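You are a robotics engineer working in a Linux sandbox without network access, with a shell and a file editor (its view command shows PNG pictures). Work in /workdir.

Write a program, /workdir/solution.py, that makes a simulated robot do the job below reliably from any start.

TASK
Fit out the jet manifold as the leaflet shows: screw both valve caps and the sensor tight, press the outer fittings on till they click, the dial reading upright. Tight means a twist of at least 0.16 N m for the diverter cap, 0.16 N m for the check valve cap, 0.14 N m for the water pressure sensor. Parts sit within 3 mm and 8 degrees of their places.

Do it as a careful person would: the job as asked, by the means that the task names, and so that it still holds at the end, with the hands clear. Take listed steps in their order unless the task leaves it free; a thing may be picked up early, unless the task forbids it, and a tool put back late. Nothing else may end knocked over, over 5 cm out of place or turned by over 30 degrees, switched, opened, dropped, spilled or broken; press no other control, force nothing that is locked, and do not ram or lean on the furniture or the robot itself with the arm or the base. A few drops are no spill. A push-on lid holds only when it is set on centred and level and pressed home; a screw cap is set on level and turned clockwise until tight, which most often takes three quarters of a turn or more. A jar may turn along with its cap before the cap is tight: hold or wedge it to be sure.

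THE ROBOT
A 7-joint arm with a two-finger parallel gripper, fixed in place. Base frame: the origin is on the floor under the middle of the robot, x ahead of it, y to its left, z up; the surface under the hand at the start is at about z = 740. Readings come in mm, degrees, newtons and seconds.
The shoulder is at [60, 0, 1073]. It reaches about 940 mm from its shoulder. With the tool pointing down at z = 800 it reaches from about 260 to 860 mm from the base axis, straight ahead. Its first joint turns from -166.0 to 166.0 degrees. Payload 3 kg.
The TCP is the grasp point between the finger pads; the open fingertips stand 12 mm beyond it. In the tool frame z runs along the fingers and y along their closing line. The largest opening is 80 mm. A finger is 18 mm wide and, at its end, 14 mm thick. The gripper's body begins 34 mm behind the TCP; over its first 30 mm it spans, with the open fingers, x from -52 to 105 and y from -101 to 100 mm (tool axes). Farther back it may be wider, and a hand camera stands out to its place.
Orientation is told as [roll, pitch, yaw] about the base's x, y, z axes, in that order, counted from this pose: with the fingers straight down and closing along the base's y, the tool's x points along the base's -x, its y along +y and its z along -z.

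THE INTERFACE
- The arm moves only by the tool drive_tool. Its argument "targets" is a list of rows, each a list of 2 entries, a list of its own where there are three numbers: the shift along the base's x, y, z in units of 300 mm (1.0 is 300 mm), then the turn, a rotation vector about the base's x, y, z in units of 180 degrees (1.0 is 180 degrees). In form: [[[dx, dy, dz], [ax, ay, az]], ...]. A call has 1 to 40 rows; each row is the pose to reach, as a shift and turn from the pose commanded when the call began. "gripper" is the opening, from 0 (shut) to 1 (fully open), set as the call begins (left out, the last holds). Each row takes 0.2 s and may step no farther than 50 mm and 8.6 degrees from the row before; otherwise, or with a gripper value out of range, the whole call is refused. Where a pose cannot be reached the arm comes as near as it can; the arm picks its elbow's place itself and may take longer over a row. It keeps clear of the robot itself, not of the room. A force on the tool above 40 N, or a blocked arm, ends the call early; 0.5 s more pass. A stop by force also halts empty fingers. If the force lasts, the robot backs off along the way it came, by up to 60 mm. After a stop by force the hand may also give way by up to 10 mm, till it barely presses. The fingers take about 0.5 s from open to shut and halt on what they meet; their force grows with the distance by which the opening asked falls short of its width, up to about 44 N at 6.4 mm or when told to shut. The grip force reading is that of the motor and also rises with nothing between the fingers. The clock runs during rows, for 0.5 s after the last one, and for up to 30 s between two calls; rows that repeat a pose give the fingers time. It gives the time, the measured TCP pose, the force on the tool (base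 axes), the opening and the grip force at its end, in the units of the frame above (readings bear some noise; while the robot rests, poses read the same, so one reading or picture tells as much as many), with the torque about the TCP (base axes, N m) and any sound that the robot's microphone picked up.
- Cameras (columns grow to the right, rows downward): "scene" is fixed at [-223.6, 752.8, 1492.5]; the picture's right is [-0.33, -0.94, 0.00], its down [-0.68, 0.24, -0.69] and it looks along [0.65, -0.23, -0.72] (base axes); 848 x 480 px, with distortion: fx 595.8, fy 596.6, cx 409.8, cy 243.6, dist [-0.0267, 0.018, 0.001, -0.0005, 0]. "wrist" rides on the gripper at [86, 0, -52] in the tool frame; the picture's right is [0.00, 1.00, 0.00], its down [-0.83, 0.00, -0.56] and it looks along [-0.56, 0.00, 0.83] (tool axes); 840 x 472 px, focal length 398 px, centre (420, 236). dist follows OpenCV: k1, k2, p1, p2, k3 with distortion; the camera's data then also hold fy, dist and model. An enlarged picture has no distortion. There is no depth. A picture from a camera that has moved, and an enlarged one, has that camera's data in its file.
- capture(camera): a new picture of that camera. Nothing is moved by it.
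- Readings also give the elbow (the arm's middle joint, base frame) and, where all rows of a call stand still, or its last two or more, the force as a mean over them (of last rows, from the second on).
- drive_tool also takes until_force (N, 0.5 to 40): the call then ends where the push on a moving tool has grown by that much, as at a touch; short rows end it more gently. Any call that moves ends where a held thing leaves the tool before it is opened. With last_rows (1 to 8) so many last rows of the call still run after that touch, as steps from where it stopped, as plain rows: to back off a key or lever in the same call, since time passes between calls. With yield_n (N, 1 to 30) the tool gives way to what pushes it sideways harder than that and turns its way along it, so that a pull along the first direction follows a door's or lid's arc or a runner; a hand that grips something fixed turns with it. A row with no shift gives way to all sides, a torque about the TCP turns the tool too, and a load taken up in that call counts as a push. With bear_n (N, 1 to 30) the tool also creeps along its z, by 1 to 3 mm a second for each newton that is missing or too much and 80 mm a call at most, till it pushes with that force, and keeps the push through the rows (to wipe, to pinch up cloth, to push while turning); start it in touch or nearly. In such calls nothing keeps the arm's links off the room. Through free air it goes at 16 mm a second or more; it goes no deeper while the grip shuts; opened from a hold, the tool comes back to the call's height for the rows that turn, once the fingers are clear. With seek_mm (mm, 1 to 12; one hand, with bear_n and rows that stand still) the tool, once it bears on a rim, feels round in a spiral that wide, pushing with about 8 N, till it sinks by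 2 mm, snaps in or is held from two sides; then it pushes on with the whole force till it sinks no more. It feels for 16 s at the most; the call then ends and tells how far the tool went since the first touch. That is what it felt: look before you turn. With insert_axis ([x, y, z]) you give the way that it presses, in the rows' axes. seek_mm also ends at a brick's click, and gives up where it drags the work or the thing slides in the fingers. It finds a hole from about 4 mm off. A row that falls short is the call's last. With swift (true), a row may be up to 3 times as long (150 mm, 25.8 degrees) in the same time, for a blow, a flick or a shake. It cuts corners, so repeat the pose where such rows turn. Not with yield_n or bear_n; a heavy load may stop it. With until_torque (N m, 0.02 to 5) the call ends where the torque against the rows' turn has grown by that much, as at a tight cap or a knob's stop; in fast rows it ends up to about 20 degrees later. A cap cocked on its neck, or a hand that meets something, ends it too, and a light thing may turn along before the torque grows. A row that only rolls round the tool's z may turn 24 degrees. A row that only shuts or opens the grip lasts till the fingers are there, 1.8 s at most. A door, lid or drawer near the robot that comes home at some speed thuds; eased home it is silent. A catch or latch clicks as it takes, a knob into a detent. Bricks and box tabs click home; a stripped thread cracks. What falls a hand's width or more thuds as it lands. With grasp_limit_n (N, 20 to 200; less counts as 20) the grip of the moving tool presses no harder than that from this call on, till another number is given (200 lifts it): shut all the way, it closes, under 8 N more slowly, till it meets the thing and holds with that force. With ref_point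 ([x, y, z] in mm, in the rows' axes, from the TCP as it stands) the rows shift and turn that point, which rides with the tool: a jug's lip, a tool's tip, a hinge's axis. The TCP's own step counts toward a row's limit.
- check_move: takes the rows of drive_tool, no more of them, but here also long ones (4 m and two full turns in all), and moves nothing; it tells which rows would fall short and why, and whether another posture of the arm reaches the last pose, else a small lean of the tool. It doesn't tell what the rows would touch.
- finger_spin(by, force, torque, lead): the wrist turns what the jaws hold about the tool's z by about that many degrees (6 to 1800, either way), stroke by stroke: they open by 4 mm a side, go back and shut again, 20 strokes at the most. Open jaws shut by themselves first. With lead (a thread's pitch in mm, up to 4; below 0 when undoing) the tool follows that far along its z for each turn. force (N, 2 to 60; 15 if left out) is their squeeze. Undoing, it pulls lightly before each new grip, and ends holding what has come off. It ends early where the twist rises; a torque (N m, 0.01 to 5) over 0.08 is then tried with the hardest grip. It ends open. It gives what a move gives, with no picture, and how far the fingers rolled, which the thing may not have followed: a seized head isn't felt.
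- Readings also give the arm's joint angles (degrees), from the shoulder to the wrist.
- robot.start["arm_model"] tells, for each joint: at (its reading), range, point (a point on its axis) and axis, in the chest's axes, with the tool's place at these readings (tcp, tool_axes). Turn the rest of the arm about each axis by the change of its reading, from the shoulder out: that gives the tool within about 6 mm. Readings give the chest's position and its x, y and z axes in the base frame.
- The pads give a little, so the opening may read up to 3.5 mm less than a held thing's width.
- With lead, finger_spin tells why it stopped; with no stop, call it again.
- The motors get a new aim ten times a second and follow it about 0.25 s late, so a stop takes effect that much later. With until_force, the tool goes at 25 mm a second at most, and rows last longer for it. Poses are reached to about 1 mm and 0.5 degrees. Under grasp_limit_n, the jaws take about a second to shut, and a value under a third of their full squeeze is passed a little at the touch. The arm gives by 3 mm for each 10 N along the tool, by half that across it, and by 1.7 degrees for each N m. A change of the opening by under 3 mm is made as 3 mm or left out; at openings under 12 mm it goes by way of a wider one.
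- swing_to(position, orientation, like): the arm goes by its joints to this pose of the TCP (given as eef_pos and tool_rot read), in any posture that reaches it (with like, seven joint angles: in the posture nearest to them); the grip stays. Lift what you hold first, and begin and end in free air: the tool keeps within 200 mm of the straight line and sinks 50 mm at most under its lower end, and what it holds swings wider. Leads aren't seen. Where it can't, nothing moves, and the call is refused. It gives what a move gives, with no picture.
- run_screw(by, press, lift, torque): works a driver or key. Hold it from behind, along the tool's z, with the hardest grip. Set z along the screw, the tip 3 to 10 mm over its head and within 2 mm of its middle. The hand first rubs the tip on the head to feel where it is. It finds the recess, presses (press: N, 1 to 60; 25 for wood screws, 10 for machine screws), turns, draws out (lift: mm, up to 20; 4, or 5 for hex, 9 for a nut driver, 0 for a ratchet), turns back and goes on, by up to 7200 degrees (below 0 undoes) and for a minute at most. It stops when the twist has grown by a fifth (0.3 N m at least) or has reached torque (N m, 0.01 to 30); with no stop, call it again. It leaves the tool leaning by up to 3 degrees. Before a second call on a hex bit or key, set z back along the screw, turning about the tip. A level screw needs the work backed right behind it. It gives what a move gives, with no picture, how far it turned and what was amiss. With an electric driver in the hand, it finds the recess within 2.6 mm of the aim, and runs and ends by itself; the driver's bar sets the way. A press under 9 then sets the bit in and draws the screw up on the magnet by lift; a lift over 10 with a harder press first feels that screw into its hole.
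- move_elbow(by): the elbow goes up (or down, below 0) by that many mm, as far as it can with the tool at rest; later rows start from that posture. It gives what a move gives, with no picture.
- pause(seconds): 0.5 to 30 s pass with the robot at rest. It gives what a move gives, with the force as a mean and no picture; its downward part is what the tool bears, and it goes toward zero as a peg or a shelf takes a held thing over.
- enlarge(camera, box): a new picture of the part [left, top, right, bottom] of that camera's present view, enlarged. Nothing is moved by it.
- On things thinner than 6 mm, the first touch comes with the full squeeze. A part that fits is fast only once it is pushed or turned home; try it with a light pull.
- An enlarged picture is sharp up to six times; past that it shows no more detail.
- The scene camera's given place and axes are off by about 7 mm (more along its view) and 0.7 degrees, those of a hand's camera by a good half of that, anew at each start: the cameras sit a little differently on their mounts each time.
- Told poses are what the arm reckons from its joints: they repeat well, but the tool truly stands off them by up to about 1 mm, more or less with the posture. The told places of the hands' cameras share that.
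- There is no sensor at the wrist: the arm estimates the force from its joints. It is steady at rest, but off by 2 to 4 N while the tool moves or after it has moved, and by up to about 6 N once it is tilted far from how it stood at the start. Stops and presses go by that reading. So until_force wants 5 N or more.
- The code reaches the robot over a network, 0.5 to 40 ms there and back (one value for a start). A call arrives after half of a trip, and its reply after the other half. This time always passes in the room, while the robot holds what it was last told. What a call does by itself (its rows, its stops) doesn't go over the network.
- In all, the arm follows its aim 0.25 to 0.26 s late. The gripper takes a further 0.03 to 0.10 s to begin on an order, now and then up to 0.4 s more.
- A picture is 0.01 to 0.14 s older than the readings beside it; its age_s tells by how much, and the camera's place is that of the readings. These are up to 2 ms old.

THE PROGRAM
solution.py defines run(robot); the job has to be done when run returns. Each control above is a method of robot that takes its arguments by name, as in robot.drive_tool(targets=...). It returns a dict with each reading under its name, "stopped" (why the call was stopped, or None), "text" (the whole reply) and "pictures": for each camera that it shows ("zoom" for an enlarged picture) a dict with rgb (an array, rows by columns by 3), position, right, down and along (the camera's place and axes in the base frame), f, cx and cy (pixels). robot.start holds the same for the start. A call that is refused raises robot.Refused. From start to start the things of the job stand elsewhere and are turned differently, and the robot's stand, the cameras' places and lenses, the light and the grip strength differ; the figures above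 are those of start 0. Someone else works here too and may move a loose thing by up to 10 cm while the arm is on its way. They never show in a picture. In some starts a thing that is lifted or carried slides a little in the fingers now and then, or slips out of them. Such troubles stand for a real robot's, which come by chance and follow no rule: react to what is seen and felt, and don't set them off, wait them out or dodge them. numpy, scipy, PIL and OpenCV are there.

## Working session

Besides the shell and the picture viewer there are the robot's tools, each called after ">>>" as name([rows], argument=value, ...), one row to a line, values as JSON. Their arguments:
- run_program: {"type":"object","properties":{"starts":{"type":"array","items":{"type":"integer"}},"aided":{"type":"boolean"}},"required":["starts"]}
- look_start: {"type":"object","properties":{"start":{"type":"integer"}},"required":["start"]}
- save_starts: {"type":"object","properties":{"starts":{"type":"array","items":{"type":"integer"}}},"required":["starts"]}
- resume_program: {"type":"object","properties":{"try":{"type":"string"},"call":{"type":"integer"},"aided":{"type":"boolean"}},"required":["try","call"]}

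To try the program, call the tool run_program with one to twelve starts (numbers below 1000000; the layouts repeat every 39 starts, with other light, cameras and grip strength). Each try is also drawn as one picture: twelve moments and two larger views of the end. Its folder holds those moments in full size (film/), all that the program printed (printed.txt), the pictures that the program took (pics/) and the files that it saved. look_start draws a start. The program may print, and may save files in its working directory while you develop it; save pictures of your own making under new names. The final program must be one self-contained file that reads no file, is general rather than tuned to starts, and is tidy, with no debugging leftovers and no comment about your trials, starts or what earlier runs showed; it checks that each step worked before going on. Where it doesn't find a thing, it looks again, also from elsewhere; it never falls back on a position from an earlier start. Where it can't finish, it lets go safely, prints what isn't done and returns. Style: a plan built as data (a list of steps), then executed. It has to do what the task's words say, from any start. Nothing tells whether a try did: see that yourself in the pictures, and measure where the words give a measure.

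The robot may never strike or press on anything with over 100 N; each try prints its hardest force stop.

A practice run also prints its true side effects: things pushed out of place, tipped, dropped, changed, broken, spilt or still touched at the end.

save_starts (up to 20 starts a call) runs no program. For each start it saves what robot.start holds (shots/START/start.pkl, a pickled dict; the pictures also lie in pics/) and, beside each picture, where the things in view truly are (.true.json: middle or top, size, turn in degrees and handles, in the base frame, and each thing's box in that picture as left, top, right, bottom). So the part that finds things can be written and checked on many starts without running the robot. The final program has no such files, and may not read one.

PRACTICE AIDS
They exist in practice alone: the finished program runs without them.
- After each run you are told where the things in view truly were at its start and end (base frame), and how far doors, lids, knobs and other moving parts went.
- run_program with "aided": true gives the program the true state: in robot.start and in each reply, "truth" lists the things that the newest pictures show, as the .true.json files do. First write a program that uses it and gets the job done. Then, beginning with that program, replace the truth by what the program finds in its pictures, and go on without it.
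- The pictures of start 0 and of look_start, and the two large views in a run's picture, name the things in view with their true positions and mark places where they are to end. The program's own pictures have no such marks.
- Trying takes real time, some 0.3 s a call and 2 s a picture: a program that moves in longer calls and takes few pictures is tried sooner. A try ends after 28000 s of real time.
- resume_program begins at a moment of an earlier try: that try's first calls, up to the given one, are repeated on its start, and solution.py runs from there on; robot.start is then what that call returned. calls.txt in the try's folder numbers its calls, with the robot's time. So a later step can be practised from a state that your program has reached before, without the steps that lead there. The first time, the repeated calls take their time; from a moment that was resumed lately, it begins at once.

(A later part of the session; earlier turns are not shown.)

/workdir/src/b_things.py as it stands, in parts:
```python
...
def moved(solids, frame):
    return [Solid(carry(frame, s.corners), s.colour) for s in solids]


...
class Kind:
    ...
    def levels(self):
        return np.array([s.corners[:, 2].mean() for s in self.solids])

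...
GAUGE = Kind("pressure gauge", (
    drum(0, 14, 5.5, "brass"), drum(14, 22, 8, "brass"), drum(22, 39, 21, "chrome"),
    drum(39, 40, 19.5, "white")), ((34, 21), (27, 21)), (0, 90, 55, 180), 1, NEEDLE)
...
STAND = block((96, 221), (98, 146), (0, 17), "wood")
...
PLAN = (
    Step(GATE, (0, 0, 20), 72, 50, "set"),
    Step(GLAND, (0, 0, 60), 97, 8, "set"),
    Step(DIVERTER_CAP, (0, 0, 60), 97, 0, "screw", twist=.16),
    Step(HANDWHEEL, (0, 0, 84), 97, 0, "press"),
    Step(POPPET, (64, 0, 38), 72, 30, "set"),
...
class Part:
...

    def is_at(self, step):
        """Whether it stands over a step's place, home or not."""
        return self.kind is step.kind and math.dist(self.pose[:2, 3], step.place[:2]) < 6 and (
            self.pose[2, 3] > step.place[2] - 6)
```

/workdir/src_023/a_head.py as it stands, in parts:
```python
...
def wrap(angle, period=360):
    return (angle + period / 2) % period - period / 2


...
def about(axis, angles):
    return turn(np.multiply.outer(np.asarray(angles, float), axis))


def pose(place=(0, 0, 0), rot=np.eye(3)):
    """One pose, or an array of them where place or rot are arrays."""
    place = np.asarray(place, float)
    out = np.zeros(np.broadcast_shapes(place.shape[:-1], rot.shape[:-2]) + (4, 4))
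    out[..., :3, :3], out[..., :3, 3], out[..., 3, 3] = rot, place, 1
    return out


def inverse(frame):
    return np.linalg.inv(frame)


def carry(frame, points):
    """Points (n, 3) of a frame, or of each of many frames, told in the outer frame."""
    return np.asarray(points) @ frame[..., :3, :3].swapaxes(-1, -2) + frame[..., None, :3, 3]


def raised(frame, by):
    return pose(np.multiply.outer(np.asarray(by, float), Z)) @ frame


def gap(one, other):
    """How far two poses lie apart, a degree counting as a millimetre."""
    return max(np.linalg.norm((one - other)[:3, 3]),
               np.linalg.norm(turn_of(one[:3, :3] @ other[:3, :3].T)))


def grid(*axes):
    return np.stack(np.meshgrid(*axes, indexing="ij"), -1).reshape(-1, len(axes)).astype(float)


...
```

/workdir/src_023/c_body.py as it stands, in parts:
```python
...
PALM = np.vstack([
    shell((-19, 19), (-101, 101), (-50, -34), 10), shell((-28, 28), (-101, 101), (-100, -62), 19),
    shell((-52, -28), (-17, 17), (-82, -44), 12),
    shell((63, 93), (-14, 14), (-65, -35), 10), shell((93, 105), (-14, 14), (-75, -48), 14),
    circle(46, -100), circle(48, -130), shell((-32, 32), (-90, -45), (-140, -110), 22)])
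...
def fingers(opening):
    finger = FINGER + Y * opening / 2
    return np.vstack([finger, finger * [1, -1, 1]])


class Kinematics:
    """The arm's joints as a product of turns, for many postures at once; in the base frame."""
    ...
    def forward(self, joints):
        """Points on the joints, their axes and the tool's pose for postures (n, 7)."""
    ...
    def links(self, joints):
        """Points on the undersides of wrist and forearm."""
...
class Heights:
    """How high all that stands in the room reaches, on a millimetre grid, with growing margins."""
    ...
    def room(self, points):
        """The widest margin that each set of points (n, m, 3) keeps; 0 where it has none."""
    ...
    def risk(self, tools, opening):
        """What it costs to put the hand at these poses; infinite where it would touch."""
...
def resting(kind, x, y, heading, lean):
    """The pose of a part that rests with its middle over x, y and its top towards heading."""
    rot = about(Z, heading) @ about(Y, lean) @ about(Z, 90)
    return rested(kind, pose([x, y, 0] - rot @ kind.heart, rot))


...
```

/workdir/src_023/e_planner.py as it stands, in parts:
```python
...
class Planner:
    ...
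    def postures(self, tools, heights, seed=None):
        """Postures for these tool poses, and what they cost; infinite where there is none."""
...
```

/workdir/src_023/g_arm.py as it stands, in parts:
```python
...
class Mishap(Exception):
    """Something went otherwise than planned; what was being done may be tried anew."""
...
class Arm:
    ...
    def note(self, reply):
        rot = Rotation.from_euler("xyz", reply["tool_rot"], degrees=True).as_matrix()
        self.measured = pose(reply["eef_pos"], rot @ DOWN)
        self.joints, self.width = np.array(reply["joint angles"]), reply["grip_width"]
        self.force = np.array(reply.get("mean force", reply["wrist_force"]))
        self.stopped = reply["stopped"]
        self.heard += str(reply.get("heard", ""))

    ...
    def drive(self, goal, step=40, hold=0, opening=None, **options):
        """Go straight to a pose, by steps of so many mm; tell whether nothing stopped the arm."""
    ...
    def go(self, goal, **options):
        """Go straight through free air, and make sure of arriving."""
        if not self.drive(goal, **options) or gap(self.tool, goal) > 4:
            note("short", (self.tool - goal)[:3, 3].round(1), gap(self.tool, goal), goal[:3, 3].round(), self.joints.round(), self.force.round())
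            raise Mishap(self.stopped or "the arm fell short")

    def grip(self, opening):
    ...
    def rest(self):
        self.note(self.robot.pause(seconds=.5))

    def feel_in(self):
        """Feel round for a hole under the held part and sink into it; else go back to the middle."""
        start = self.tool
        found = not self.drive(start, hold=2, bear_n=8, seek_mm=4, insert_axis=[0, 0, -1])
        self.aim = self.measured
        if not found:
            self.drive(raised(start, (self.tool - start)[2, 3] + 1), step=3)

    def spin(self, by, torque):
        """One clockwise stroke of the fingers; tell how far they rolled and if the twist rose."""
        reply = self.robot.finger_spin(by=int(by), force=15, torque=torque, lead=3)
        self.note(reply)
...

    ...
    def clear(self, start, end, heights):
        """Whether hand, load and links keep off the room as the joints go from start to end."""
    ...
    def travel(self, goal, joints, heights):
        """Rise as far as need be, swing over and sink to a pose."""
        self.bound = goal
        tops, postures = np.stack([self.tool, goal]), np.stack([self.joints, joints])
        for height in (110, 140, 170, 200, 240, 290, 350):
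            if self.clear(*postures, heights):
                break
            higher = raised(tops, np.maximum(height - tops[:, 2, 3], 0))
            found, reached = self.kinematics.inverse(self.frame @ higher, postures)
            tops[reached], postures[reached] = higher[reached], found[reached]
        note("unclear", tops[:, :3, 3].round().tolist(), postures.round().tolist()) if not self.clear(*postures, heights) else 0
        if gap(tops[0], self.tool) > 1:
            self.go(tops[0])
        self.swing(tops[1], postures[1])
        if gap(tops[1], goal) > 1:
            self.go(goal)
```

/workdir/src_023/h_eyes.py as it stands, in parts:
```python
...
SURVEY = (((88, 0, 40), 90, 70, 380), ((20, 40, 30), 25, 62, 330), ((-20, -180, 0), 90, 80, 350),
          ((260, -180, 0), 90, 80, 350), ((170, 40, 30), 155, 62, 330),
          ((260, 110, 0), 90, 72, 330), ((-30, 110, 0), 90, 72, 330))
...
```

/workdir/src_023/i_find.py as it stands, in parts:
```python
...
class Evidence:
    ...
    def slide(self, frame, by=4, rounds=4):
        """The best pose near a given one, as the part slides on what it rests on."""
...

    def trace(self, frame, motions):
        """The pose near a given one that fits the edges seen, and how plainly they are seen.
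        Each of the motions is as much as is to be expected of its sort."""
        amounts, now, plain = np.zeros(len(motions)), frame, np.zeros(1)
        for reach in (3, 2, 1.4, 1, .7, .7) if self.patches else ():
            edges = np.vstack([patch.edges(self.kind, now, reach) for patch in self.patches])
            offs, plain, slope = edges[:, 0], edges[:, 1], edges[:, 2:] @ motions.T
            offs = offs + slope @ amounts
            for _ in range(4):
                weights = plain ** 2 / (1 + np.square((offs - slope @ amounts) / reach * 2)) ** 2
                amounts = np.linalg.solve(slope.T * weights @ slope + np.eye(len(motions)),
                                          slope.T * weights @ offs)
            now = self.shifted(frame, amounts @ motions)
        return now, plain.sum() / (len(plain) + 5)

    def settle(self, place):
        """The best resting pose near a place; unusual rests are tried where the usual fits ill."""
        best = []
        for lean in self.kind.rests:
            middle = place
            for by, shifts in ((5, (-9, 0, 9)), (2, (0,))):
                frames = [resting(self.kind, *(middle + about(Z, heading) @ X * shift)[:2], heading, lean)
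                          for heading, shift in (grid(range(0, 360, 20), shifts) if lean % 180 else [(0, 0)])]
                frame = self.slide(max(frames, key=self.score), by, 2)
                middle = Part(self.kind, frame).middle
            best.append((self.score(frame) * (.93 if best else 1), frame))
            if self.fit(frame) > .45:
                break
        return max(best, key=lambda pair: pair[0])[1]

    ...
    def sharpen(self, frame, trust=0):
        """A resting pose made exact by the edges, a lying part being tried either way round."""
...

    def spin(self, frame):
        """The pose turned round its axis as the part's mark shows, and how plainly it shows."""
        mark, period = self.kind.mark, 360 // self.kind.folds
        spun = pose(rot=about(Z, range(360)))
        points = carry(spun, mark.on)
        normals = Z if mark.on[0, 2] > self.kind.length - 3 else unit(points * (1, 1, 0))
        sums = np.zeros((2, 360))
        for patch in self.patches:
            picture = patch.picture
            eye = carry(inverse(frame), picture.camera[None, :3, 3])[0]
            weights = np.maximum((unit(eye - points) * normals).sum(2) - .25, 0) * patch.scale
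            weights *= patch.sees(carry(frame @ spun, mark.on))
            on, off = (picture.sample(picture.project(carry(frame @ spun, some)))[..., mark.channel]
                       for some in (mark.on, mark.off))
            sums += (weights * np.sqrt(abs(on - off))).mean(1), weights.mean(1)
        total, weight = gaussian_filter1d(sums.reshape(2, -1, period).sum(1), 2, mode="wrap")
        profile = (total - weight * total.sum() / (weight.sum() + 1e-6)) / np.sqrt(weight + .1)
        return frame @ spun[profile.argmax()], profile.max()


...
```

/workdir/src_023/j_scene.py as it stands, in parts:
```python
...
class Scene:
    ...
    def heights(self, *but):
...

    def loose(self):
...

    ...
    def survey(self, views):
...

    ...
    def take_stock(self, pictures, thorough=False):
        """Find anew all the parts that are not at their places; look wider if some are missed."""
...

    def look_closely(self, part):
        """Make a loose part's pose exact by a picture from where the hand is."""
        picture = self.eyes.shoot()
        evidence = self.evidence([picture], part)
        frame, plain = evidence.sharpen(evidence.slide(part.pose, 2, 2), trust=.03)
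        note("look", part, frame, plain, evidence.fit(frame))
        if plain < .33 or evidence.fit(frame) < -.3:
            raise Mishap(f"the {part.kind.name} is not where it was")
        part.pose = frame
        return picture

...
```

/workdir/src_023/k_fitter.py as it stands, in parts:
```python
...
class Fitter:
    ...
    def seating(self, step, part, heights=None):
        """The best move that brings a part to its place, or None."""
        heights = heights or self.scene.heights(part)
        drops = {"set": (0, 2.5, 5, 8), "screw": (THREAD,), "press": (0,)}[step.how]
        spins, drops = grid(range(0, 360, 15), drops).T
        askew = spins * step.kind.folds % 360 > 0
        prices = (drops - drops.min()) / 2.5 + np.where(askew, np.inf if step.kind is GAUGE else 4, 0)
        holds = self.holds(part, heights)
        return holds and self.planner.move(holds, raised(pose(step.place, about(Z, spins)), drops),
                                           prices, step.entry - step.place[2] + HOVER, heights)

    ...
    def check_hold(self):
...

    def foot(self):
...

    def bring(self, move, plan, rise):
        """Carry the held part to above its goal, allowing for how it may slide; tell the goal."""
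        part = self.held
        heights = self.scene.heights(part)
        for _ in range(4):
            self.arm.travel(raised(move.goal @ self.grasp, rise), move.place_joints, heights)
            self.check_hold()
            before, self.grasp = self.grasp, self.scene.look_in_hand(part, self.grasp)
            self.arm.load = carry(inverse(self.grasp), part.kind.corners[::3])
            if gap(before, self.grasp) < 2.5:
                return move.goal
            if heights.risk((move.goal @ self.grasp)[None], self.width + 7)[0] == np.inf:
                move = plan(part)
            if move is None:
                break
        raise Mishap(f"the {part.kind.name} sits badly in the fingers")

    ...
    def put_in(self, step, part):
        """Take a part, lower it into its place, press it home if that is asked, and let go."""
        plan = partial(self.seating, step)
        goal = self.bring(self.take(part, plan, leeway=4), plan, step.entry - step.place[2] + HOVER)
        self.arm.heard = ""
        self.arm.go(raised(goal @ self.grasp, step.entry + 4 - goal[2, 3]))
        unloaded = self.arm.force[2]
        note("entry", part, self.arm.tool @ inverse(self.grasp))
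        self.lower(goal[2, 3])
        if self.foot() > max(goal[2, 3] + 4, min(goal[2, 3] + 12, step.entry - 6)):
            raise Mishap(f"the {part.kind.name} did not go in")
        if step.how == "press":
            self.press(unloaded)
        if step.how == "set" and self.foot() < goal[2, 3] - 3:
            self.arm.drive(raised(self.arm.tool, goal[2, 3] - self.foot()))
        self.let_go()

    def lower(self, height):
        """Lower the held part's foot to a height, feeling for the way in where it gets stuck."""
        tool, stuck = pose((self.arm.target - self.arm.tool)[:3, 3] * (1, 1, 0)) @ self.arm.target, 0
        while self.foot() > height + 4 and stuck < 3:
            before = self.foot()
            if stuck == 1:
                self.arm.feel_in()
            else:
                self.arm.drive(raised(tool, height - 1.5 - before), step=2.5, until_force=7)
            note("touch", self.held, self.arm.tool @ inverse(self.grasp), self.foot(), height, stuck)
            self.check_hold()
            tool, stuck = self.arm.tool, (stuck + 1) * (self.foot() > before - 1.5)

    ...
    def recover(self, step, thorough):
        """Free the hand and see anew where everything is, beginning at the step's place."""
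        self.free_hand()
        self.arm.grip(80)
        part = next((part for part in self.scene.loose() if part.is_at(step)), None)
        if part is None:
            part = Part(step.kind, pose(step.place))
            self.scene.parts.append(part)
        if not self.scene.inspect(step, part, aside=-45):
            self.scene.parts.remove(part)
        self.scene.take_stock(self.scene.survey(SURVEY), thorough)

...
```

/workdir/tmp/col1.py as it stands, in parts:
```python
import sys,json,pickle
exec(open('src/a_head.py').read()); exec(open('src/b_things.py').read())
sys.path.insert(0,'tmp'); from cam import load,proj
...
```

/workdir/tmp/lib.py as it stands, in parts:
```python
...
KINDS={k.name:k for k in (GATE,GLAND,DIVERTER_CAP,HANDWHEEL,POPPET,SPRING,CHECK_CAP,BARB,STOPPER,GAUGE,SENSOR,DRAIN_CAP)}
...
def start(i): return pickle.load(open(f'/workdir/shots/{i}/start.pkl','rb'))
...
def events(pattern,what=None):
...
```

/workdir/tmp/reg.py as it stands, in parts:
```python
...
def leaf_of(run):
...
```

View /workdir/tmp/o.png

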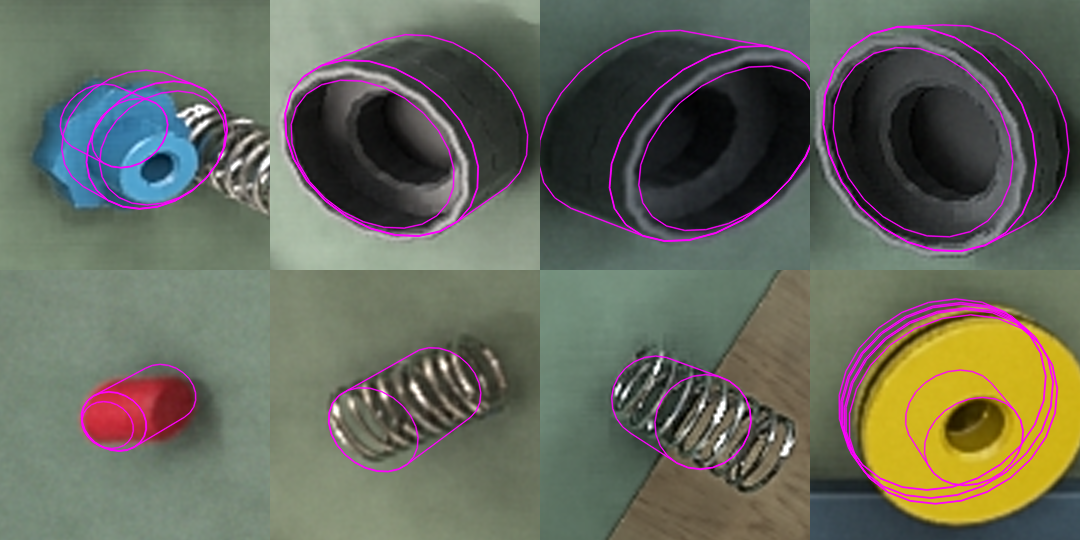

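```bash
cd /workdir; sed -n 12,36p runs/023_start24/log.txt | cut -c1-200; sed -n 80,92p runs/023_start24/calls.txt | cut -c1-200; grep -c unclear runs/02[23]_start*/log.txt | grep -v ":0"; grep leaflet runs/023_start24/log.txt
```

```text
50 88s p14 down dwheel at(190.2 -180.2 16.0) h6  err(1.1 2.6 -1.3) tilt 16/0 spin 1 OFF TILT 0.77
53 91s p14 ahead blanking stopper
59 114s p15 look topper at(67.5 84.5 12.1) h22 moved(-0.1 0.2 -0.0)(0.5 0.0 -0.6) err(-0.3 0.3 0.1) tilt 90/90 0.59 0.16
63 118s p16 reach topper at(67.7 84.7 12.2) h22  err(-0.1 0.4 0.2) tilt 90/90 0.62 -0.04
64 120s p16 shut topper at(67.7 84.7 12.2) h22  err(-0.1 -0.6 0.3) tilt 89/90 38.00 36.00
70 127s p17 slid 0.17083518 0.17255338 [1.  0.3 3.  7. ]
70 127s p17 hover topper at(279.7 -199.8 42.5) h21 moved(-0.1 0.0 -0.0)(0.0 0.0 0.0) err(-0.2 0.7 0.5) tilt 91/90 0.45
72 131s p17 down topper at(279.9 -200.3 11.9) h21  err(0.2 -0.2 0.1) tilt 91/90 -0.32
75 134s p17 choose diverter gate [2.2]
81 142s p18 look r gate at(-122.8 73.6 21.7) h0 moved(0.4 0.6 0.0)(0.0 0.0 0.0) err(0.0 -0.1 0.6) tilt 0/0 spin 3 0.52 0.43
85 146s p19 reach r gate at(-123.0 73.7 21.6) h0  err(0.2 -0.1 0.5) tilt 0/0 spin 3 0.55 0.38
85 146s p19 spin r gate at(-123.0 73.7 21.6) h0 moved(0.0 0.0 -0.0)(0.0 0.0 -179.0) err(0.2 -0.1 0.5) tilt 0/0 spin 4 0.23
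86 148s p19 shut r gate at(-123.0 73.7 21.6) h0  err(0.2 -0.1 -0.5) tilt 0/0 spin 4 10.10 10.00
87 149s p19 unclear [[-123.0, 74.0, 350.0], [0.0, 0.0, 153.0]] [[24.0, 40.0, -0.0, 57.0, -0.0, 83.0, -46.0], [17.0, 27.0, -0.0, 108.0, -0.0, 44.0, 37.0]]
89 154s p19   ! swing_to None the force on the tool passed its limit at 40 N (the readings are from after the stop); the commanded pose is now the measured one
89 154s p19 MISHAP the force on the tool passed its limit at 40 N (the readings are from after the stop); the commanded pose is now the measured one
94 158s p20 slid 0.13698715 0.13916591 [-2.   0.6  1.   4. ]
94 158s p20 hover r gate at(-54.7 14.2 92.9) h2 moved(-0.1 0.0 -0.1)(0.0 0.7 -0.0) err(0.9 0.1 -2.2) tilt 3/3 spin 12 0.28
99 164s p21 slid 0.18145671 0.18145671 [-1.2  0.6 -1.   2. ]
99 164s p21 hover r gate at(19.8 -190.0 51.7) h1 moved(-0.4 0.1 -0.2)(0.0 1.2 -0.0) err(2.6 0.4 -2.4) tilt 2/1 spin 12 OFF 0.37
101 168s p21 down r gate at(19.8 -189.6 20.0) h2  err(2.6 0.7 -2.2) tilt 1/0 spin 12 OFF -1.73
110 179s p22 inspect r gate at(-0.0 -0.0 68.3) h6  err(125.8 -150.2 34.4) tilt 0/0 spin 57 OFF 26.59 0.30 -0.66
131 203s p29 stock 14
131 203s p29 choose diverter gate [2.2]
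136 220s p30 look r gate at(20.4 -192.1 21.7) h0 moved(-0.7 -0.2 0.0)(0.0 0.0 0.0) err(0.0 -0.1 0.6) tilt 0/0 spin -1 0.51 0.43
80 142.4 s pause
81 142.4 s capture
82 143.4 s drive_tool
83 145.4 s drive_tool
84 146.4 s pause
85 146.4 s capture
86 147.8 s drive_tool
87 148.9 s drive_tool
88 151.1 s drive_tool
89 153.5 s swing_to
90 154.5 s pause
91 155.3 s drive_tool
92 156.6 s drive_tool
runs/023_start24/log.txt:1
33 41s p11 leaflet [ 69. 184.  -0.] 0.60509473
```

```bash
cd /workdir; cat > tmp/v14.py <<'EOF'
exec(open('/workdir/tmp/reg.py').read().split("if __name__")[0])
run='023_start24'; e=[e for e in events(run) if e['n']<=87][-1]; print(e['what'],e['n'],e['tool'].round(2))
K=Kinematics(start(24)); local=inverse(e['frame'])
H=Heights([STAND,*leaf_of(run),*(s for k,f in e['others'] for s in moved(KINDS[k].solids,f))])
J=np.linspace([24,40,0,57,0,83,-46],[17,27,0,108,0,44,37],13)
T=local@K.forward(J)[2]; hand=carry(T,np.vstack([fingers(20),PALM])); links=carry(local,K.links(J))
for t,a,b,l in zip(T,H.room(hand-Z*8),H.room(links),links): print(t[:3,3].round(),a,b, l.reshape(5,-1,3)[:,0].round().tolist())
EOF
python3 tmp/v14.py
```

```text
reach 85 [[   0.94   -0.34    0.   -122.79]
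 [  -0.34   -0.94    0.     73.7 ]
 [   0.      0.     -1.     66.21]
 [   0.      0.      0.      1.  ]]
[-117.   76.  350.] 16.0 16.0 [[-117.0, 76.0, 498.0], [-81.0, -5.0, 485.0], [-41.0, -94.0, 483.0], [-2.0, -183.0, 475.0], [38.0, -272.0, 466.0]]
[-110.   77.  334.] 16.0 16.0 [[-109.0, 77.0, 482.0], [-74.0, -4.0, 468.0], [-35.0, -94.0, 472.0], [4.0, -184.0, 469.0], [43.0, -274.0, 465.0]]
[-101.   77.  317.] 16.0 16.0 [[-101.0, 76.0, 465.0], [-67.0, -5.0, 452.0], [-29.0, -95.0, 461.0], [10.0, -186.0, 463.0], [48.0, -276.0, 465.0]]
[-93.  76. 300.] 16.0 16.0 [[-92.0, 75.0, 448.0], [-59.0, -7.0, 435.0], [-22.0, -97.0, 449.0], [16.0, -188.0, 457.0], [53.0, -278.0, 464.0]]
[-83.  73. 284.] 16.0 16.0 [[-83.0, 72.0, 432.0], [-50.0, -10.0, 418.0], [-14.0, -100.0, 438.0], [22.0, -191.0, 451.0], [58.0, -281.0, 464.0]]
[-74.  69. 267.] 16.0 16.0 [[-73.0, 68.0, 415.0], [-42.0, -14.0, 401.0], [-7.0, -104.0, 427.0], [28.0, -194.0, 445.0], [63.0, -284.0, 463.0]]
[-64.  64. 250.] 16.0 16.0 [[-64.0, 62.0, 398.0], [-33.0, -20.0, 385.0], [1.0, -109.0, 415.0], [34.0, -199.0, 439.0], [68.0, -288.0, 462.0]]
[-54.  57. 234.] 16.0 16.0 [[-53.0, 55.0, 382.0], [-23.0, -27.0, 368.0], [9.0, -116.0, 404.0], [41.0, -204.0, 433.0], [73.0, -292.0, 462.0]]
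[-44.  49. 218.] 16.0 16.0 [[-43.0, 47.0, 366.0], [-14.0, -36.0, 352.0], [17.0, -123.0, 393.0], [48.0, -210.0, 427.0], [78.0, -297.0, 461.0]]
[-33.  40. 203.] 16.0 16.0 [[-32.0, 38.0, 351.0], [-4.0, -46.0, 337.0], [25.0, -131.0, 383.0], [54.0, -216.0, 421.0], [83.0, -301.0, 460.0]]
[-22.  30. 187.] 16.0 16.0 [[-21.0, 27.0, 335.0], [6.0, -57.0, 321.0], [34.0, -140.0, 372.0], [61.0, -223.0, 416.0], [89.0, -307.0, 460.0]]
[-11.  18. 173.] 16.0 16.0 [[-11.0, 15.0, 321.0], [16.0, -69.0, 306.0], [42.0, -150.0, 362.0], [68.0, -231.0, 411.0], [94.0, -313.0, 459.0]]
[ -1.   5. 158.] 16.0 16.0 [[0.0, 2.0, 306.0], [26.0, -82.0, 292.0], [50.0, -161.0, 352.0], [75.0, -240.0, 405.0], [99.0, -319.0, 459.0]]
```

```bash
cd /workdir; grep -h " spin [a-z ]* *at" runs/02[23]_start*/log.txt | grep -oE "spin .{6} at.*moved\([^)]*\)\([^)]*\)" | sed -E 's/at\(.*moved\([^)]*\)//' | awk '{print $2,$3,$NF}' | tr '\n' ';' | cut -c1-1800; echo; grep -h "refused" runs/02[23]_start*/log.txt | cut -c1-220
```

```text
r gate -1.0);dwheel (-4.4 -42.8);gauge (0.6 1.9);r gate -107.0);dwheel (0.0 0.0);gauge (-0.1 1.0);r gate -177.0);dwheel (0.0 -44.0);gauge (0.0 0.0);r gate -175.0);dwheel (0.1 -1.0);r gate -178.0);dwheel (-13.5 -41.9);gauge (0.0 -2.0);r gate -175.1);dwheel (0.0 0.0);gauge (-0.0 1.0);r gate -174.0);dwheel (0.0 0.0);gauge (0.2 -1.0);r gate -171.0);dwheel (0.0 -1.0);gauge (0.1 -1.0);r gate -175.0);dwheel (0.0 0.0);gauge (-0.0 -4.0);r gate -67.0);dwheel (-0.4 -0.9);gauge (0.4 4.0);gauge (-0.0 -1.0);r gate -2.0);r gate -178.0);dwheel (-4.5 -43.8);r gate -4.8);dwheel (0.0 0.0);dwheel (0.0 0.0);dwheel (0.0 0.0);dwheel (5.0 -0.3);dwheel (4.5 -43.8);gauge (0.2 -2.0);gauge (0.0 1.0);dwheel (-4.3 -41.6);r gate -179.0);r gate -1.0);r gate -4.0);r gate -1.6);dwheel (-0.2 -2.0);gauge (0.1 -1.0);dwheel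 (0.0 0.0);r gate -6.0);dwheel (-0.0 -1.0);gauge (0.4 -2.0);r gate -2.9);r gate -4.0);dwheel (0.0 0.0);gauge (0.0 0.0);gauge (0.2 1.0);r gate -164.5);r gate 0.0);r gate -0.8);

225 415s p38   ! refused swing_to it found no way there; nothing moved [  69.   60.    2.   56.   -5.   40. -172.] [56. 53.  4. 60. 12. 87. 37.]
225 415s p38   ! refused swing_to it found no way there; nothing moved [  69.   60.    2.   56.   -5.   40. -172.] [ 62.  57.   3.  58.   3.  63. -68.]
466 845s p69   ! refused swing_to it found no way there; nothing moved [ 41.  62.   4.  55.   4.  47. -24.] [  59.   71.   -2.   31.   -4.   95. -198.]
467 848s p69   ! refused swing_to it found no way there; nothing moved [  50.   66.    3.   43.   -2.   71. -110.] [  59.   71.   -2.   31.   -4.   95. -198.]
313 670s p47   ! refused swing_to it found no way there; nothing moved [ -24.   12.    5.  139.   12.   57. -165.] [ -5.  33.  -7. 116. -34.  89. -22.]
419 813s p61   ! refused swing_to it found no way there; nothing moved [-29.  12.   6. 138.  66.  43.  59.] [ -24.   45.   10.   85.   32.   87. -140.]
472 885s p68   ! refused swing_to it found no way there; nothing moved [-40.   7.   6. 146.  73.  46.  39.] [ -30.   28.   13.  117.   69.   49. -133.]
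851 1480s p152   ! refused swing_to it found no way there; nothing moved [-48.   6.   5. 146.  63.  52.  36.] [ -30.   27.   13.  117.   68.   49. -132.]
561 965s p107   ! refused swing_to it found no way there; nothing moved [  -1.    8.    1.  143.   -0.   58. -180.] [ 26.  18.  -6. 140. -59.  68. -23.]
841 1466s p146   ! refused swing_to it found no way there; nothing moved [-11.  -0.   8. 149.  60.  55.  40.] [ -28.   24.   11.  118.   67.   51. -129.]
597 1019s p98   ! refused swing_to it found no way there; nothing moved [  52.   59.    3.   62.   -3.   46. -181.] [50. 66.  1. 39.  1. 87.  7.]
```

```bash
cd /workdir; grep -H -B1 -E " spin r gate.*-(107|67|164|171)\.[0-9]\)" runs/02[23]_start*/log.txt | sed 's/runs\///; s/\/log.txt//' | cut -c1-190; echo; grep -H -E "inspect (r gate|dwheel)" runs/022_start*/log.txt | sed 's/runs\///; s/\/log.txt//' | awk '{for(i=1;i<=NF;i++) if($i=="spin") printf "%s %s %s; ", $1,$5,$(i+1)}'; echo;  grep -H -E " spin (r gate|dwheel)" runs/02[23]_start*/log.txt | sed 's/runs\///; s/\/log.txt//' | awk '{for(i=5;i<=NF;i++) if($i=="spin") printf "%s %s/%s; ", $5,$(i+1),$NF}'
```

```text
022_start11-41 78s p13 reach r gate at(-56.1 -171.1 21.3) h0  err(0.8 -0.2 0.3) tilt 0/0 spin 0 0.53 0.32
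022_start11:41 78s p13 spin r gate at(-56.1 -171.1 21.3) h0 moved(0.0 0.0 0.0)(0.4 0.2 -107.0) err(0.8 -0.2 0.3) tilt 0/0 spin 73 0.02
--
022_start3-83 157s p19 reach r gate at(-96.3 15.8 21.8) h0  err(0.6 -0.8 0.5) tilt 0/0 spin -3 0.54 0.43
022_start3:83 157s p19 spin r gate at(-96.3 15.8 21.8) h0 moved(0.0 0.0 0.0)(0.0 0.0 -171.0) err(0.6 -0.8 0.5) tilt 0/0 spin 6 0.03
--
023_start19-80 142s p19 reach r gate at(-90.6 41.9 21.2) h0  err(2.1 0.0 0.0) tilt 0/0 spin -6 0.54 0.38
023_start19:80 142s p19 spin r gate at(-90.6 41.9 21.2) h0 moved(0.0 0.0 0.0)(0.0 -0.1 -67.0) err(2.1 0.0 0.0) tilt 0/0 spin -73 0.02
--
023_start34-63 115s p16 reach r gate at(-38.4 -289.3 21.1) h18  err(0.5 0.3 -0.3) tilt 0/0 spin -7 0.61 0.17
023_start34:63 115s p16 spin r gate at(-38.4 -289.3 21.1) h18 moved(-0.0 0.0 -0.0)(-53.5 0.3 -164.5) err(0.5 0.3 -0.3) tilt 0/0 spin 0 0.35

022_start0:84 r 1; 022_start0:190 dwheel 2; 022_start0:594 dwheel 2; 022_start11:56 r 0; 022_start11:164 dwheel 0; 022_start11:590 dwheel 0; 022_start12:45 r -66; 022_start12:131 r 3; 022_start12:239 dwheel 1; 022_start12:644 dwheel 1; 022_start15:80 r -1; 022_start15:186 dwheel 14; 022_start16:76 r 4; 022_start16:179 dwheel -0; 022_start16:579 dwheel -0; 022_start17:96 r 1; 022_start17:201 dwheel -0; 022_start17:631 dwheel -0; 022_start22:56 r -1; 022_start22:162 dwheel -0; 022_start22:649 dwheel -0; 022_start3:98 r -3; 022_start3:207 dwheel -2; 022_start3:621 dwheel -2; 022_start4:63 r 23; 022_start4:108 r -0; 022_start4:218 dwheel -0; 022_start4:661 dwheel -0; 
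r 0/0.10; dwheel 2/0.13; r 73/0.02; dwheel 0/0.17; r 3/0.30; dwheel 1/0.16; r 3/0.07; dwheel -1/0.22; r 3/0.10; dwheel 1/0.10; r 1/0.20; dwheel -0/0.14; r 5/0.05; dwheel -1/0.17; r 6/0.03; dwheel -1/0.16; r 4/0.06; dwheel -0/0.17; r -73/0.02; dwheel -1/0.06; r 1/0.24; r 2/0.13; dwheel 1/0.16; r -4/0.04; dwheel 0/0.26; dwheel 0/0.23; dwheel 1/0.14; r 4/0.23; r -2/0.17; r -3/0.09; dwheel -2/0.11; dwheel 1/0.09; r -3/0.15; dwheel -0/0.17; r 0/0.32; r -6/0.10; dwheel 0/0.15; r 0/0.35; 
```

```bash
cd /workdir; grep -H -A1 " short " runs/02[123]_start*/log.txt | sed 's/runs\///; s/\/log.txt//' | cut -c1-200; sed -n 716,736p runs/023_start21/calls.txt | tr '\n' ';'; grep -E "^(71[0-9]|72[0-9]|73[0-9]) " runs/023_start21/log.txt | cut -c1-170
```

```text
022_start22:184 363s p30 short [-1.8  2.6 -3.6] 4.792 [ 60.   0. 129.] [  8.  27.  -0. 114.   1.  39.  68.] [-0. -2. -1.]
022_start22-184 363s p30 MISHAP the arm fell short
--
023_start21:720 1294s p126 short [ 5.5 -3.3 -3.5] 7.307 [154.   8. 143.] [-21.  63.  11.  58.  30. 114.  40.] [ 0. -0.  1.]
023_start21-720 1294s p126 MISHAP the arm fell short
023_start21:726 1300s p126 short [ 5.  -2.7 -3.6] 6.726 [164.   2. 200.] [-22.  57.  11.  60.  31. 118.  43.] [-1. -2. -0.]
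023_start21-726 1300s p126 MISHAP the arm fell short
023_start21:732 1306s p126 short [ 5.5 -2.5 -4.1] 7.3 [174.  -4. 240.] [-23.  54.  10.  59.  31. 122.  46.] [ 0. -1.  1.]
023_start21-732 1306s p126 MISHAP the arm fell short
--
023_start26:177 358s p29 short [ 0.2 -2.3 -6.8] 7.192 [ -0.   0. 151.] [ 56.  38.   4.  92.  -3.  50. -28.] [-0. -0. -1.]
023_start26-177 358s p29 MISHAP the arm fell short
--
023_start34:289 466s p65 short [ 3.7  0.5 13.4] 13.876 [-164.  -64.   23.] [  9.  36.  14. 119.  24.  21. -92.] [ 1. -2.  3.]
023_start34-289 466s p65 MISHAP stopped in row 7: the force on the tool changed by as much as was asked; the commanded pose now lies on the row's line, as far along as the tool got
--
023_start34:348 572s p82 short [ 3.3  0.6 13.4] 13.806 [-165.  -64.   23.] [  9.  36.  14. 119.  24.  21. -92.] [ 0. -1.  5.]
023_start34-348 572s p82 MISHAP stopped in row 7: the force on the tool changed by as much as was asked; the commanded pose now lies on the row's line, as far along as the tool got
--
023_start34:411 680s p100 short [ 5.3 -1.5 14.2] 15.238 [-166.  -61.   23.] [ -1.  38.  25. 124.  28.   7. -80.] [ 2. -2.  3.]
023_start34-411 680s p100 MISHAP stopped in row 6: the force on the tool changed by as much as was asked; the commanded pose now lies on the row's line, as far along as the tool got
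--
023_start34:470 788s p117 short [ 2.2  1.  12.9] 13.122 [-165.  -62.   23.] [ 15.  36.   9. 118.  16.  23. -82.] [ 2. -1.  3.]
023_start34-470 788s p117 MISHAP stopped in row 8: the force on the tool changed by as much as was asked; the commanded pose now lies on the row's line, as far along as the tool got
--
023_start34:530 894s p134 short [ 4.8  3.4 10.5] 12.074 [-168.  -60.   26.] [  6.  41.  13. 107.  32.  45. -85.] [ 2. -2.  2.]
023_start34-530 894s p134 MISHAP stopped in row 7: the force on the tool changed by as much as was asked; the commanded pose now lies on the row's line, as far along as the tool got
--
023_start34:589 1000s p151 short [ 5.3  2.3 14. ] 15.148 [-174.  -72.   23.] [   7.   37.   16.  117.   33.   27. -110.] [ 2. -0.  3.]
023_start34-589 1000s p151 MISHAP stopped in row 6: the force on the tool changed by as much as was asked; the commanded pose now lies on the row's line, as far along as the tool got
716 1289.4 s drive_tool;717 1290.3 s drive_tool;718 1291.1 s drive_tool;719 1293.1 s drive_tool;720 1294.2 s drive_tool;721 1295.3 s pause;722 1296.0 s drive_tool;723 1297.1 s drive_tool;724 1297.8 s drive_tool;725 1299.2 s drive_tool;726 1300.3 s drive_tool;727 1301.3 s pause;728 1302.0 s drive_tool;729 1303.0 s drive_tool;730 1303.7 s drive_tool;731 1304.6 s drive_tool;732 1305.7 s drive_tool;733 1306.8 s pause;734 1307.5 s drive_tool;735 1308.4 s drive_tool;736 1309.2 s drive_tool;710 1266s p126 touch e barb at(142.4 0.2 95.4) h67  err(-3.0 0.1 1.6) tilt 0/0 spin -3 OFF 71.78 58.00 0.00
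711 1268s p126 touch e barb at(142.1 0.5 86.5) h67  err(-2.2 -0.2 1.2) tilt 0/0 spin -3 62.88 58.00 0.00
712 1269s p126 touch e barb at(142.1 0.5 86.5) h67  err(-2.2 -0.2 1.2) tilt 0/0 spin -3 62.88 58.00 0.00
713 1286s p126   seek the tool went since the first touch: [1.2, -3.7, -1.4]
714 1287s p126 touch e barb at(144.9 0.6 85.0) h67  err(-0.2 0.7 1.9) tilt 4/0 spin -1 61.36 58.00 1.00
717 1290s p126 pressed 7.5 59.7 [ 8. 10. 21.] 1
720 1294s p126 short [ 5.5 -3.3 -3.5] 7.307 [154.   8. 143.] [-21.  63.  11.  58.  30. 114.  40.] [ 0. -0.  1.]
720 1294s p126 MISHAP the arm fell short
726 1300s p126 short [ 5.  -2.7 -3.6] 6.726 [164.   2. 200.] [-22.  57.  11.  60.  31. 118.  43.] [-1. -2. -0.]
726 1300s p126 MISHAP the arm fell short
732 1306s p126 short [ 5.5 -2.5 -4.1] 7.3 [174.  -4. 240.] [-23.  54.  10.  59.  31. 122.  46.] [ 0. -1.  1.]
732 1306s p126 MISHAP the arm fell short
```

```bash
cd /workdir; cat > tmp/sub.py <<'EOF'
def sub(f,a,b):
    s=open(f).read(); assert s.count(a)==1,(f,a,s.count(a)); open(f,'w').write(s.replace(a,b))
EOF
python3 - <<'EOF'
exec(open('tmp/sub.py').read())
sub('src/i_find.py','return frame @ spun[profile.argmax()], profile.max()','return frame @ spun[int(wrap(profile.argmax(), period))], profile.max()')
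sub('src/i_find.py','''    def settle(self, place):
        """The best resting pose near a place; unusual rests are tried where the usual fits ill."""
        best = []
        for lean in self.kind.rests:
            middle = place
            for by, shifts in ((5, (-9, 0, 9)), (2, (0,))):
                frames = [resting(self.kind, *(middle + about(Z, heading) @ X * shift)[:2], heading, lean)
                          for heading, shift in (grid(range(0, 360, 20), shifts) if lean % 180 else [(0, 0)])]
                frame = self.slide(max(frames, key=self.score), by, 2)
                middle = Part(self.kind, frame).middle
            best.append''','''    def rest(self, place, lean):
        """The pose near a place that fits best, for a part that rests at a given lean."""
        for by, shifts in ((5, (-9, 0, 9)), (2, (0,))):
            ways = grid(range(0, 360, 20), shifts) if lean % 180 else [(0, 0)]
            frames = [resting(self.kind, *(place + about(Z, heading) @ X * shift)[:2], heading, lean)
                      for heading, shift in ways]
            frame = self.slide(max(frames, key=self.score), by, 2)
            place = Part(self.kind, frame).middle
        return frame

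    def settle(self, place):
        """The best resting pose near a place; unusual rests are tried where the usual fits ill."""
        best = []
        for lean in self.kind.rests:
            frame = self.rest(place, lean)
            best.append''')
sub('src/g_arm.py','''        if not self.drive(goal, **options) or gap(self.tool, goal) > 4:
            note("short", (self.tool - goal)[:3, 3].round(1), gap(self.tool, goal), goal[:3, 3].round(), self.joints.round(), self.force.round())
            raise Mishap(self.stopped or "the arm fell short")
''','''        for _ in range(2):
            if not self.drive(goal, **options):
                raise Mishap(self.stopped)
            if gap(self.tool, goal) < 4:
                return
            note("short", (self.tool - goal)[:3, 3].round(1), gap(self.tool, goal), goal[:3, 3].round(), self.joints.round(), self.force.round())
            self.aim = self.measured        # the robot's own aim is not told, and drifts in touch
        raise Mishap("the arm fell short")
''')
sub('src/g_arm.py','''        for height in (110, 140, 170, 200, 240, 290, 350):
            if self.clear(*postures, heights):
                break
            higher = raised(tops, np.maximum(height - tops[:, 2, 3], 0))
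            found, reached = self.kinematics.inverse(self.frame @ higher, postures)
            tops[reached], postures[reached] = higher[reached], found[reached]
        note("unclear", tops[:, :3, 3].round().tolist(), postures.round().tolist()) if not self.clear(*postures, heights) else 0
''','''        levels = [110, 140, 170, 200, 240, 290, 350]
        while not self.clear(*postures, heights):
            if not levels:
                note("unclear", tops[:, :3, 3].round().tolist(), postures.round().tolist())
                raise Mishap("the arm has no clear way")
            higher = raised(tops, np.maximum(levels.pop(0) - tops[:, 2, 3], 0))
            found, reached = self.kinematics.inverse(self.frame @ higher, postures)
            tops[reached], postures[reached] = higher[reached], found[reached]
''')
sub('src/j_scene.py','''    def look_closely(self, part):''','''    def examine(self, part, pictures):
        """Look at a part from two more sides to see how it rests: it may have fallen any way up."""
        views = [(part.middle, heading, 58, 200) for heading in (40, 140)]
        evidence = self.evidence(pictures + self.survey(views), part, slack=20)
        found = [evidence.sharpen(evidence.rest(part.middle, lean)) for lean in part.kind.rests]
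        frame, plain = max(found, key=evidence.merit)
        note("examine", part, frame, plain, *map(evidence.merit, found))
        part.pose = evidence.spin(frame)[0] if part.kind.mark else frame

    def review(self, doubted, thorough):
        """Take stock anew; examine the parts that have moved, and those of a doubted kind."""
        trusted = [part for part in self.parts if part.kind is not doubted]
        pictures = self.survey(SURVEY)
        self.take_stock(pictures, thorough)
        for part in self.loose():
            if not any(map(part.is_at, PLAN)) and not any(map(part.is_like, trusted)):
                self.examine(part, pictures)

    def look_closely(self, part):''')
sub('src/b_things.py','''    def is_at(self, step):''','''    def is_like(self, other):
        """Whether it is of the same kind as another, and has its axis in the same place."""
        ends = np.outer((0, self.kind.length), Z)
        return self.kind is other.kind and abs(carry(self.pose - other.pose, ends)).max() < 5

    def is_at(self, step):''')
sub('src/k_fitter.py','self.scene.take_stock(self.scene.survey(SURVEY), thorough)','self.scene.review(step.kind, thorough)')
sub('src/k_fitter.py','''        prices = (drops - drops.min()) / 2.5 + np.where(askew, np.inf if step.kind is GAUGE else 4, 0)
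''','''        fine = np.inf if step.kind is GAUGE else 14 if step.kind.mark else 4
        prices = (drops - drops.min()) / 2.5 + np.where(askew, fine, 0)
''')
sub('src/k_fitter.py','''        for _ in range(4):
            self.arm.travel(raised(move.goal @ self.grasp, rise), move.place_joints, heights)''','''        for look in range(4):
            if gap(move.grasp, self.grasp) > 12 or look and np.isinf(
                    heights.risk((move.goal @ self.grasp)[None], self.width + 7)[0]):
                note("replan", gap(move.grasp, self.grasp))
                move = plan(part)
            if move is None:
                break
            self.arm.travel(raised(move.goal @ self.grasp, rise), move.place_joints, heights)''')
sub('src/k_fitter.py','''                return move.goal
            if heights.risk((move.goal @ self.grasp)[None], self.width + 7)[0] == np.inf:
                move = plan(part)
            if move is None:
                break
''','''                return move.goal
''')
sub('src/k_fitter.py','''        self.lower(goal[2, 3])
        if self.foot() > max(goal[2, 3] + 4, min(goal[2, 3] + 12, step.entry - 6)):
            raise Mishap(f"the {part.kind.name} did not go in")
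''','''        self.lower(goal[2, 3], goal[2, 3] + np.clip(step.entry - 6 - goal[2, 3], 4, 12))
''')
sub('src/k_fitter.py','''    def lower(self, height):
        """Lower the held part's foot to a height, feeling for the way in where it gets stuck."""''','''    def lower(self, height, inside):
        """Lower the held part's foot to a height, feeling for the way till it is inside."""''')
sub('src/k_fitter.py','''        while self.foot() > height + 4 and stuck < 3:
            before = self.foot()
''','''        while (before := self.foot()) > (inside if stuck else height + 4):
            if stuck == 3:
                raise Mishap(f"the {self.held.kind.name} did not go in")
''')
EOF
sed -n '/def lower/,/def clicked/p' src/k_fitter.py; cat tmp/dry.py | head -30
```

```text
    def lower(self, height, inside):
        """Lower the held part's foot to a height, feeling for the way till it is inside."""
        tool, stuck = pose((self.arm.target - self.arm.tool)[:3, 3] * (1, 1, 0)) @ self.arm.target, 0
        while (before := self.foot()) > (inside if stuck else height + 4):
            if stuck == 3:
                raise Mishap(f"the {self.held.kind.name} did not go in")
            if stuck == 1:
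                self.arm.feel_in()
            else:
                self.arm.drive(raised(tool, height - 1.5 - before), step=2.5, until_force=7)
            note("touch", self.held, self.arm.tool @ inverse(self.grasp), self.foot(), height, stuck)
            self.check_hold()
            tool, stuck = self.arm.tool, (stuck + 1) * (self.foot() > before - 1.5)

    def clicked(self):
exec(open('/workdir/tmp/lib.py').read())
out=[]
def note(what,*a):
    if what=='stroke' and a[2]>6: out.append(f'stroke{a}')
class Dry(Fitter):
    def __init__(s,i):
        s.arm=FakeArm(i); s.arm.tool=pose((0,0,900)); s.planner=Planner(s.arm); s.scene=Scene(s.arm,None); s.held=None
        s.scene.parts,room=layout(i); s.scene.leaflet=room[1:]
    def shift(s,part):
        m=s.staging(part)
        if m is None: raise Mishap('staging none')
        out.append(f'[{part.kind.name[-6:]} {lean_of(part.pose):.0f}>{lean_of(m.goal):.0f} c{m.cost:.0f}]'); part.pose=m.goal
for i in map(int,sys.argv[1:]):
    t=time.time(); f=Dry(i); out.clear()
    try:
        f.clear_ahead(); out.append('|')
        for step in PLAN:
            part=f.choose(step); m=f.seating(step,part)
            if m.cost>8: out.append(f'{part.kind.name[-6:]}:{m.cost:.0f}/h{180-lean_of(m.goal@m.grasp):.0f}')
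            part.pose=pose(step.place)
            if step.how=='screw': f.stroke(step,part,2*step.kind.grips[0][1]+12)
            part.fitted=True
    except Mishap as e: out.append('FAIL '+str(e))
    print(i,f'{time.time()-t:.0f}s',*out,flush=True)
```

```bash
cd /workdir; python3 - <<'EOF'
exec(open('tmp/sub.py').read())
sub('src/k_fitter.py','''        self.lower(goal[2, 3], goal[2, 3] + np.clip(step.entry - 6 - goal[2, 3], 4, 12))
''','''        self.lower(step, goal[2, 3])
''')
s=open('src/k_fitter.py').read(); a=s.index('    def lower('); b=s.index('    def clicked')
open('src/k_fitter.py','w').write(s[:a]+'''    def lower(self, step, height):
        """Lower the held part's foot to a height, feeling for the way in where it gets stuck."""
        inside, stuck = height + np.clip(step.entry - 6 - height, 4, 12), 0
        tool = pose((self.arm.target - self.arm.tool)[:3, 3] * (1, 1, 0)) @ self.arm.target
        while (before := self.foot()) > height + 4 and stuck < 3:
            if stuck and step.how == "press" and before < inside:
                break
            if stuck == 1:
                self.arm.feel_in()
            else:
                self.arm.drive(raised(tool, height - 1.5 - before), step=2.5, until_force=7)
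            note("touch", self.held, self.arm.tool @ inverse(self.grasp), self.foot(), height, stuck)
            self.check_hold()
            tool, stuck = self.arm.tool, (stuck + 1) * (self.foot() > before - 1.5)
        if before > inside:
            raise Mishap(f"the {step.kind.name} did not go in")

'''+s[b:])
EOF
(python3 tmp/dry.py $(seq 0 2 38) > tmp/r1.txt 2>&1 &  python3 tmp/dry.py $(seq 1 2 38) > tmp/r2.txt 2>&1; wait); cat tmp/r1.txt tmp/r2.txt | sort -n | cut -c1-260
```

```text
Still running in the background as job /tmp/bash_jobs.1000/fb192b245d55 (pid 8272).
```

```bash
cat /tmp/bash_jobs.1000/fb192b245d55/stdout /tmp/bash_jobs.1000/fb192b245d55/stderr | cut -c1-200
```

```text
0 73s [topper 90>90 c13] | [e barb 96>96 c6] [e barb 96>96 c6] [sensor 90>0 c5]
1 72s [e barb 96>96 c16] | spring:9/h24 [e barb 96>96 c6] e barb:9/h60 e barb:9/h66 [topper 90>90 c4] [e barb 96>96 c11] [sensor 90>90 c9] sensor:8/h42
2 45s [e barb 96>96 c14] | [e barb 96>96 c6] e barb:10/h51 [sensor 90>90 c6]
3 67s [poppet 0>0 c11] [topper 90>90 c10] | [e barb 96>96 c6] [e barb 96>96 c6] [sensor 90>90 c7]
4 53s [e barb 96>96 c11] | [topper 90>90 c6] [e barb 96>96 c6]
5 54s [sensor 90>90 c6] | [e barb 96>96 c6] [topper 90>90 c7] [e barb 96>96 c6]
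6 65s [sensor 90>90 c9] | [e barb 96>96 c6] [topper 90>90 c4] [e barb 96>96 c5]
7 61s | [e barb 96>96 c7] [e barb 96>96 c9] [topper 90>90 c4] [e barb 96>96 c10] [sensor 90>90 c8]
8 33s | e barb:8/h66 [e barb 96>96 c5] [sensor 90>90 c4]
9 51s [topper 85>90 c10] | [e barb 96>96 c8] [e barb 96>96 c7] [sensor 90>90 c9]
10 65s | [e barb 96>96 c6] [e barb 96>96 c11] [e barb 96>96 c11] [sensor 90>90 c6]
11 46s | e barb:8/h66 [e barb 96>96 c7] [topper 90>90 c6] [e barb 96>96 c8]
12 77s [spring 0>0 c5] [e barb 96>96 c15] | [e barb 96>96 c6] e barb:11/h48 [e barb 96>96 c7] [e barb 96>96 c12]
13 85s [e barb 96>96 c17] | [e barb 96>96 c6] e barb:9/h45 [e barb 96>96 c6] [topper 90>90 c5] [e barb 96>96 c5] [sensor 90>90 c5]
14 44s | [e barb 96>96 c7] [e barb 96>96 c11] [sensor 90>90 c6]
15 85s [e barb 96>96 c13] [in cap 0>0 c5] [ve cap 0>0 c0] [ve cap 0>0 c0] [sensor 90>90 c12] | [e barb 96>96 c6] [e barb 96>96 c8] e barb:10/h54 [topper 90>90 c4] FAIL found no way to take the hose ba
16 61s [sensor 90>90 c12] | [e barb 96>96 c7] [e barb 96>96 c7] [topper 90>90 c5]
17 69s [e barb 96>96 c18] [e barb 96>96 c19] | spring:8/h12 [e barb 96>96 c7] e barb:8/h51 [e barb 96>96 c6] e barb:10/h51 [e barb 96>96 c11] [sensor 90>90 c9]
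18 75s [e barb 96>96 c12] | [spring 0>0 c12] [e barb 96>96 c7] [e barb 96>96 c6] e barb:10/h51 [topper 90>90 c7] e barb:9/h60 [sensor 90>90 c5]
19 45s [e barb 96>96 c18] [e barb 96>96 c12] [topper 90>90 c12] | [ gauge 0>0 c1]
20 66s [sensor 89>90 c12] | [e barb 96>96 c6] [topper 90>90 c7] [e barb 96>96 c7] [in cap 0>0 c6]
21 52s [e barb 96>96 c23] [e barb 96>96 c13] | e barb:8/h60 [e barb 96>96 c9] [sensor 90>90 c5]
22 53s | [e barb 96>96 c6] [topper 90>90 c6] [e barb 96>96 c10] [sensor 90>90 c5]
23 34s [e barb 96>96 c11] | e barb:9/h63 [sensor 90>90 c7]
24 58s [dwheel 0>0 c12] [topper 90>90 c13] | [e barb 96>96 c6] [e barb 96>96 c6] [sensor 90>90 c8]
25 60s [e barb 91>96 c19] [e barb 96>13 c19] [topper 90>90 c18] | [e barb 96>96 c6]
26 38s [dwheel 0>0 c7] | [e barb 96>96 c6] [sensor 90>90 c8]
27 74s [e barb 96>96 c10] | [e barb 96>96 c6] [topper 90>90 c5] [e barb 96>96 c5] [sensor 90>90 c6]
28 105s [e barb 96>96 c16] [ gauge 90>55 c13] | e barb:8/h66 [e barb 96>96 c9] [topper 90>90 c4] [e barb 96>96 c12] [sensor 90>90 c6]
29 45s | e barb:8/h66 [e barb 96>96 c6] [topper 90>90 c4] [e barb 96>96 c8]
30 74s [e barb 96>96 c12] | [e barb 96>96 c6] [topper 90>90 c4] [e barb 96>96 c6] [sensor 90>90 c7]
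31 63s | [e barb 96>96 c6] [e barb 96>96 c6] [e barb 96>96 c7] [sensor 90>90 c9]
32 68s [e barb 96>96 c12] | [e barb 96>96 c6] [topper 90>90 c6] [sensor 90>90 c8]
33 68s [e barb 96>96 c15] [e barb 96>96 c12] | [e barb 96>96 c6] e barb:10/h45 e barb:9/h54 [e barb 96>96 c6] [sensor 90>90 c7]
34 41s [e barb 96>96 c16] | [e barb 96>96 c9] [sensor 90>90 c4]
35 75s [r gate 0>0 c2] [spring 0>0 c5] [e barb 97>96 c21] [topper 90>90 c15] | [e barb 96>96 c6] [e barb 96>96 c11] [ gauge 0>0 c2] [sensor 90>90 c5]
36 67s [sensor 90>90 c10] | [e barb 96>96 c6] [topper 90>90 c4] [e barb 96>96 c7]
37 39s [spring 0>0 c8] | e barb:8/h45 topper:8/h66 [e barb 96>96 c5] [sensor 90>90 c9]
38 67s [e barb 96>96 c19] [sensor 90>90 c13] | [e barb 96>96 c6] e barb:9/h45 [topper 90>90 c7]
```

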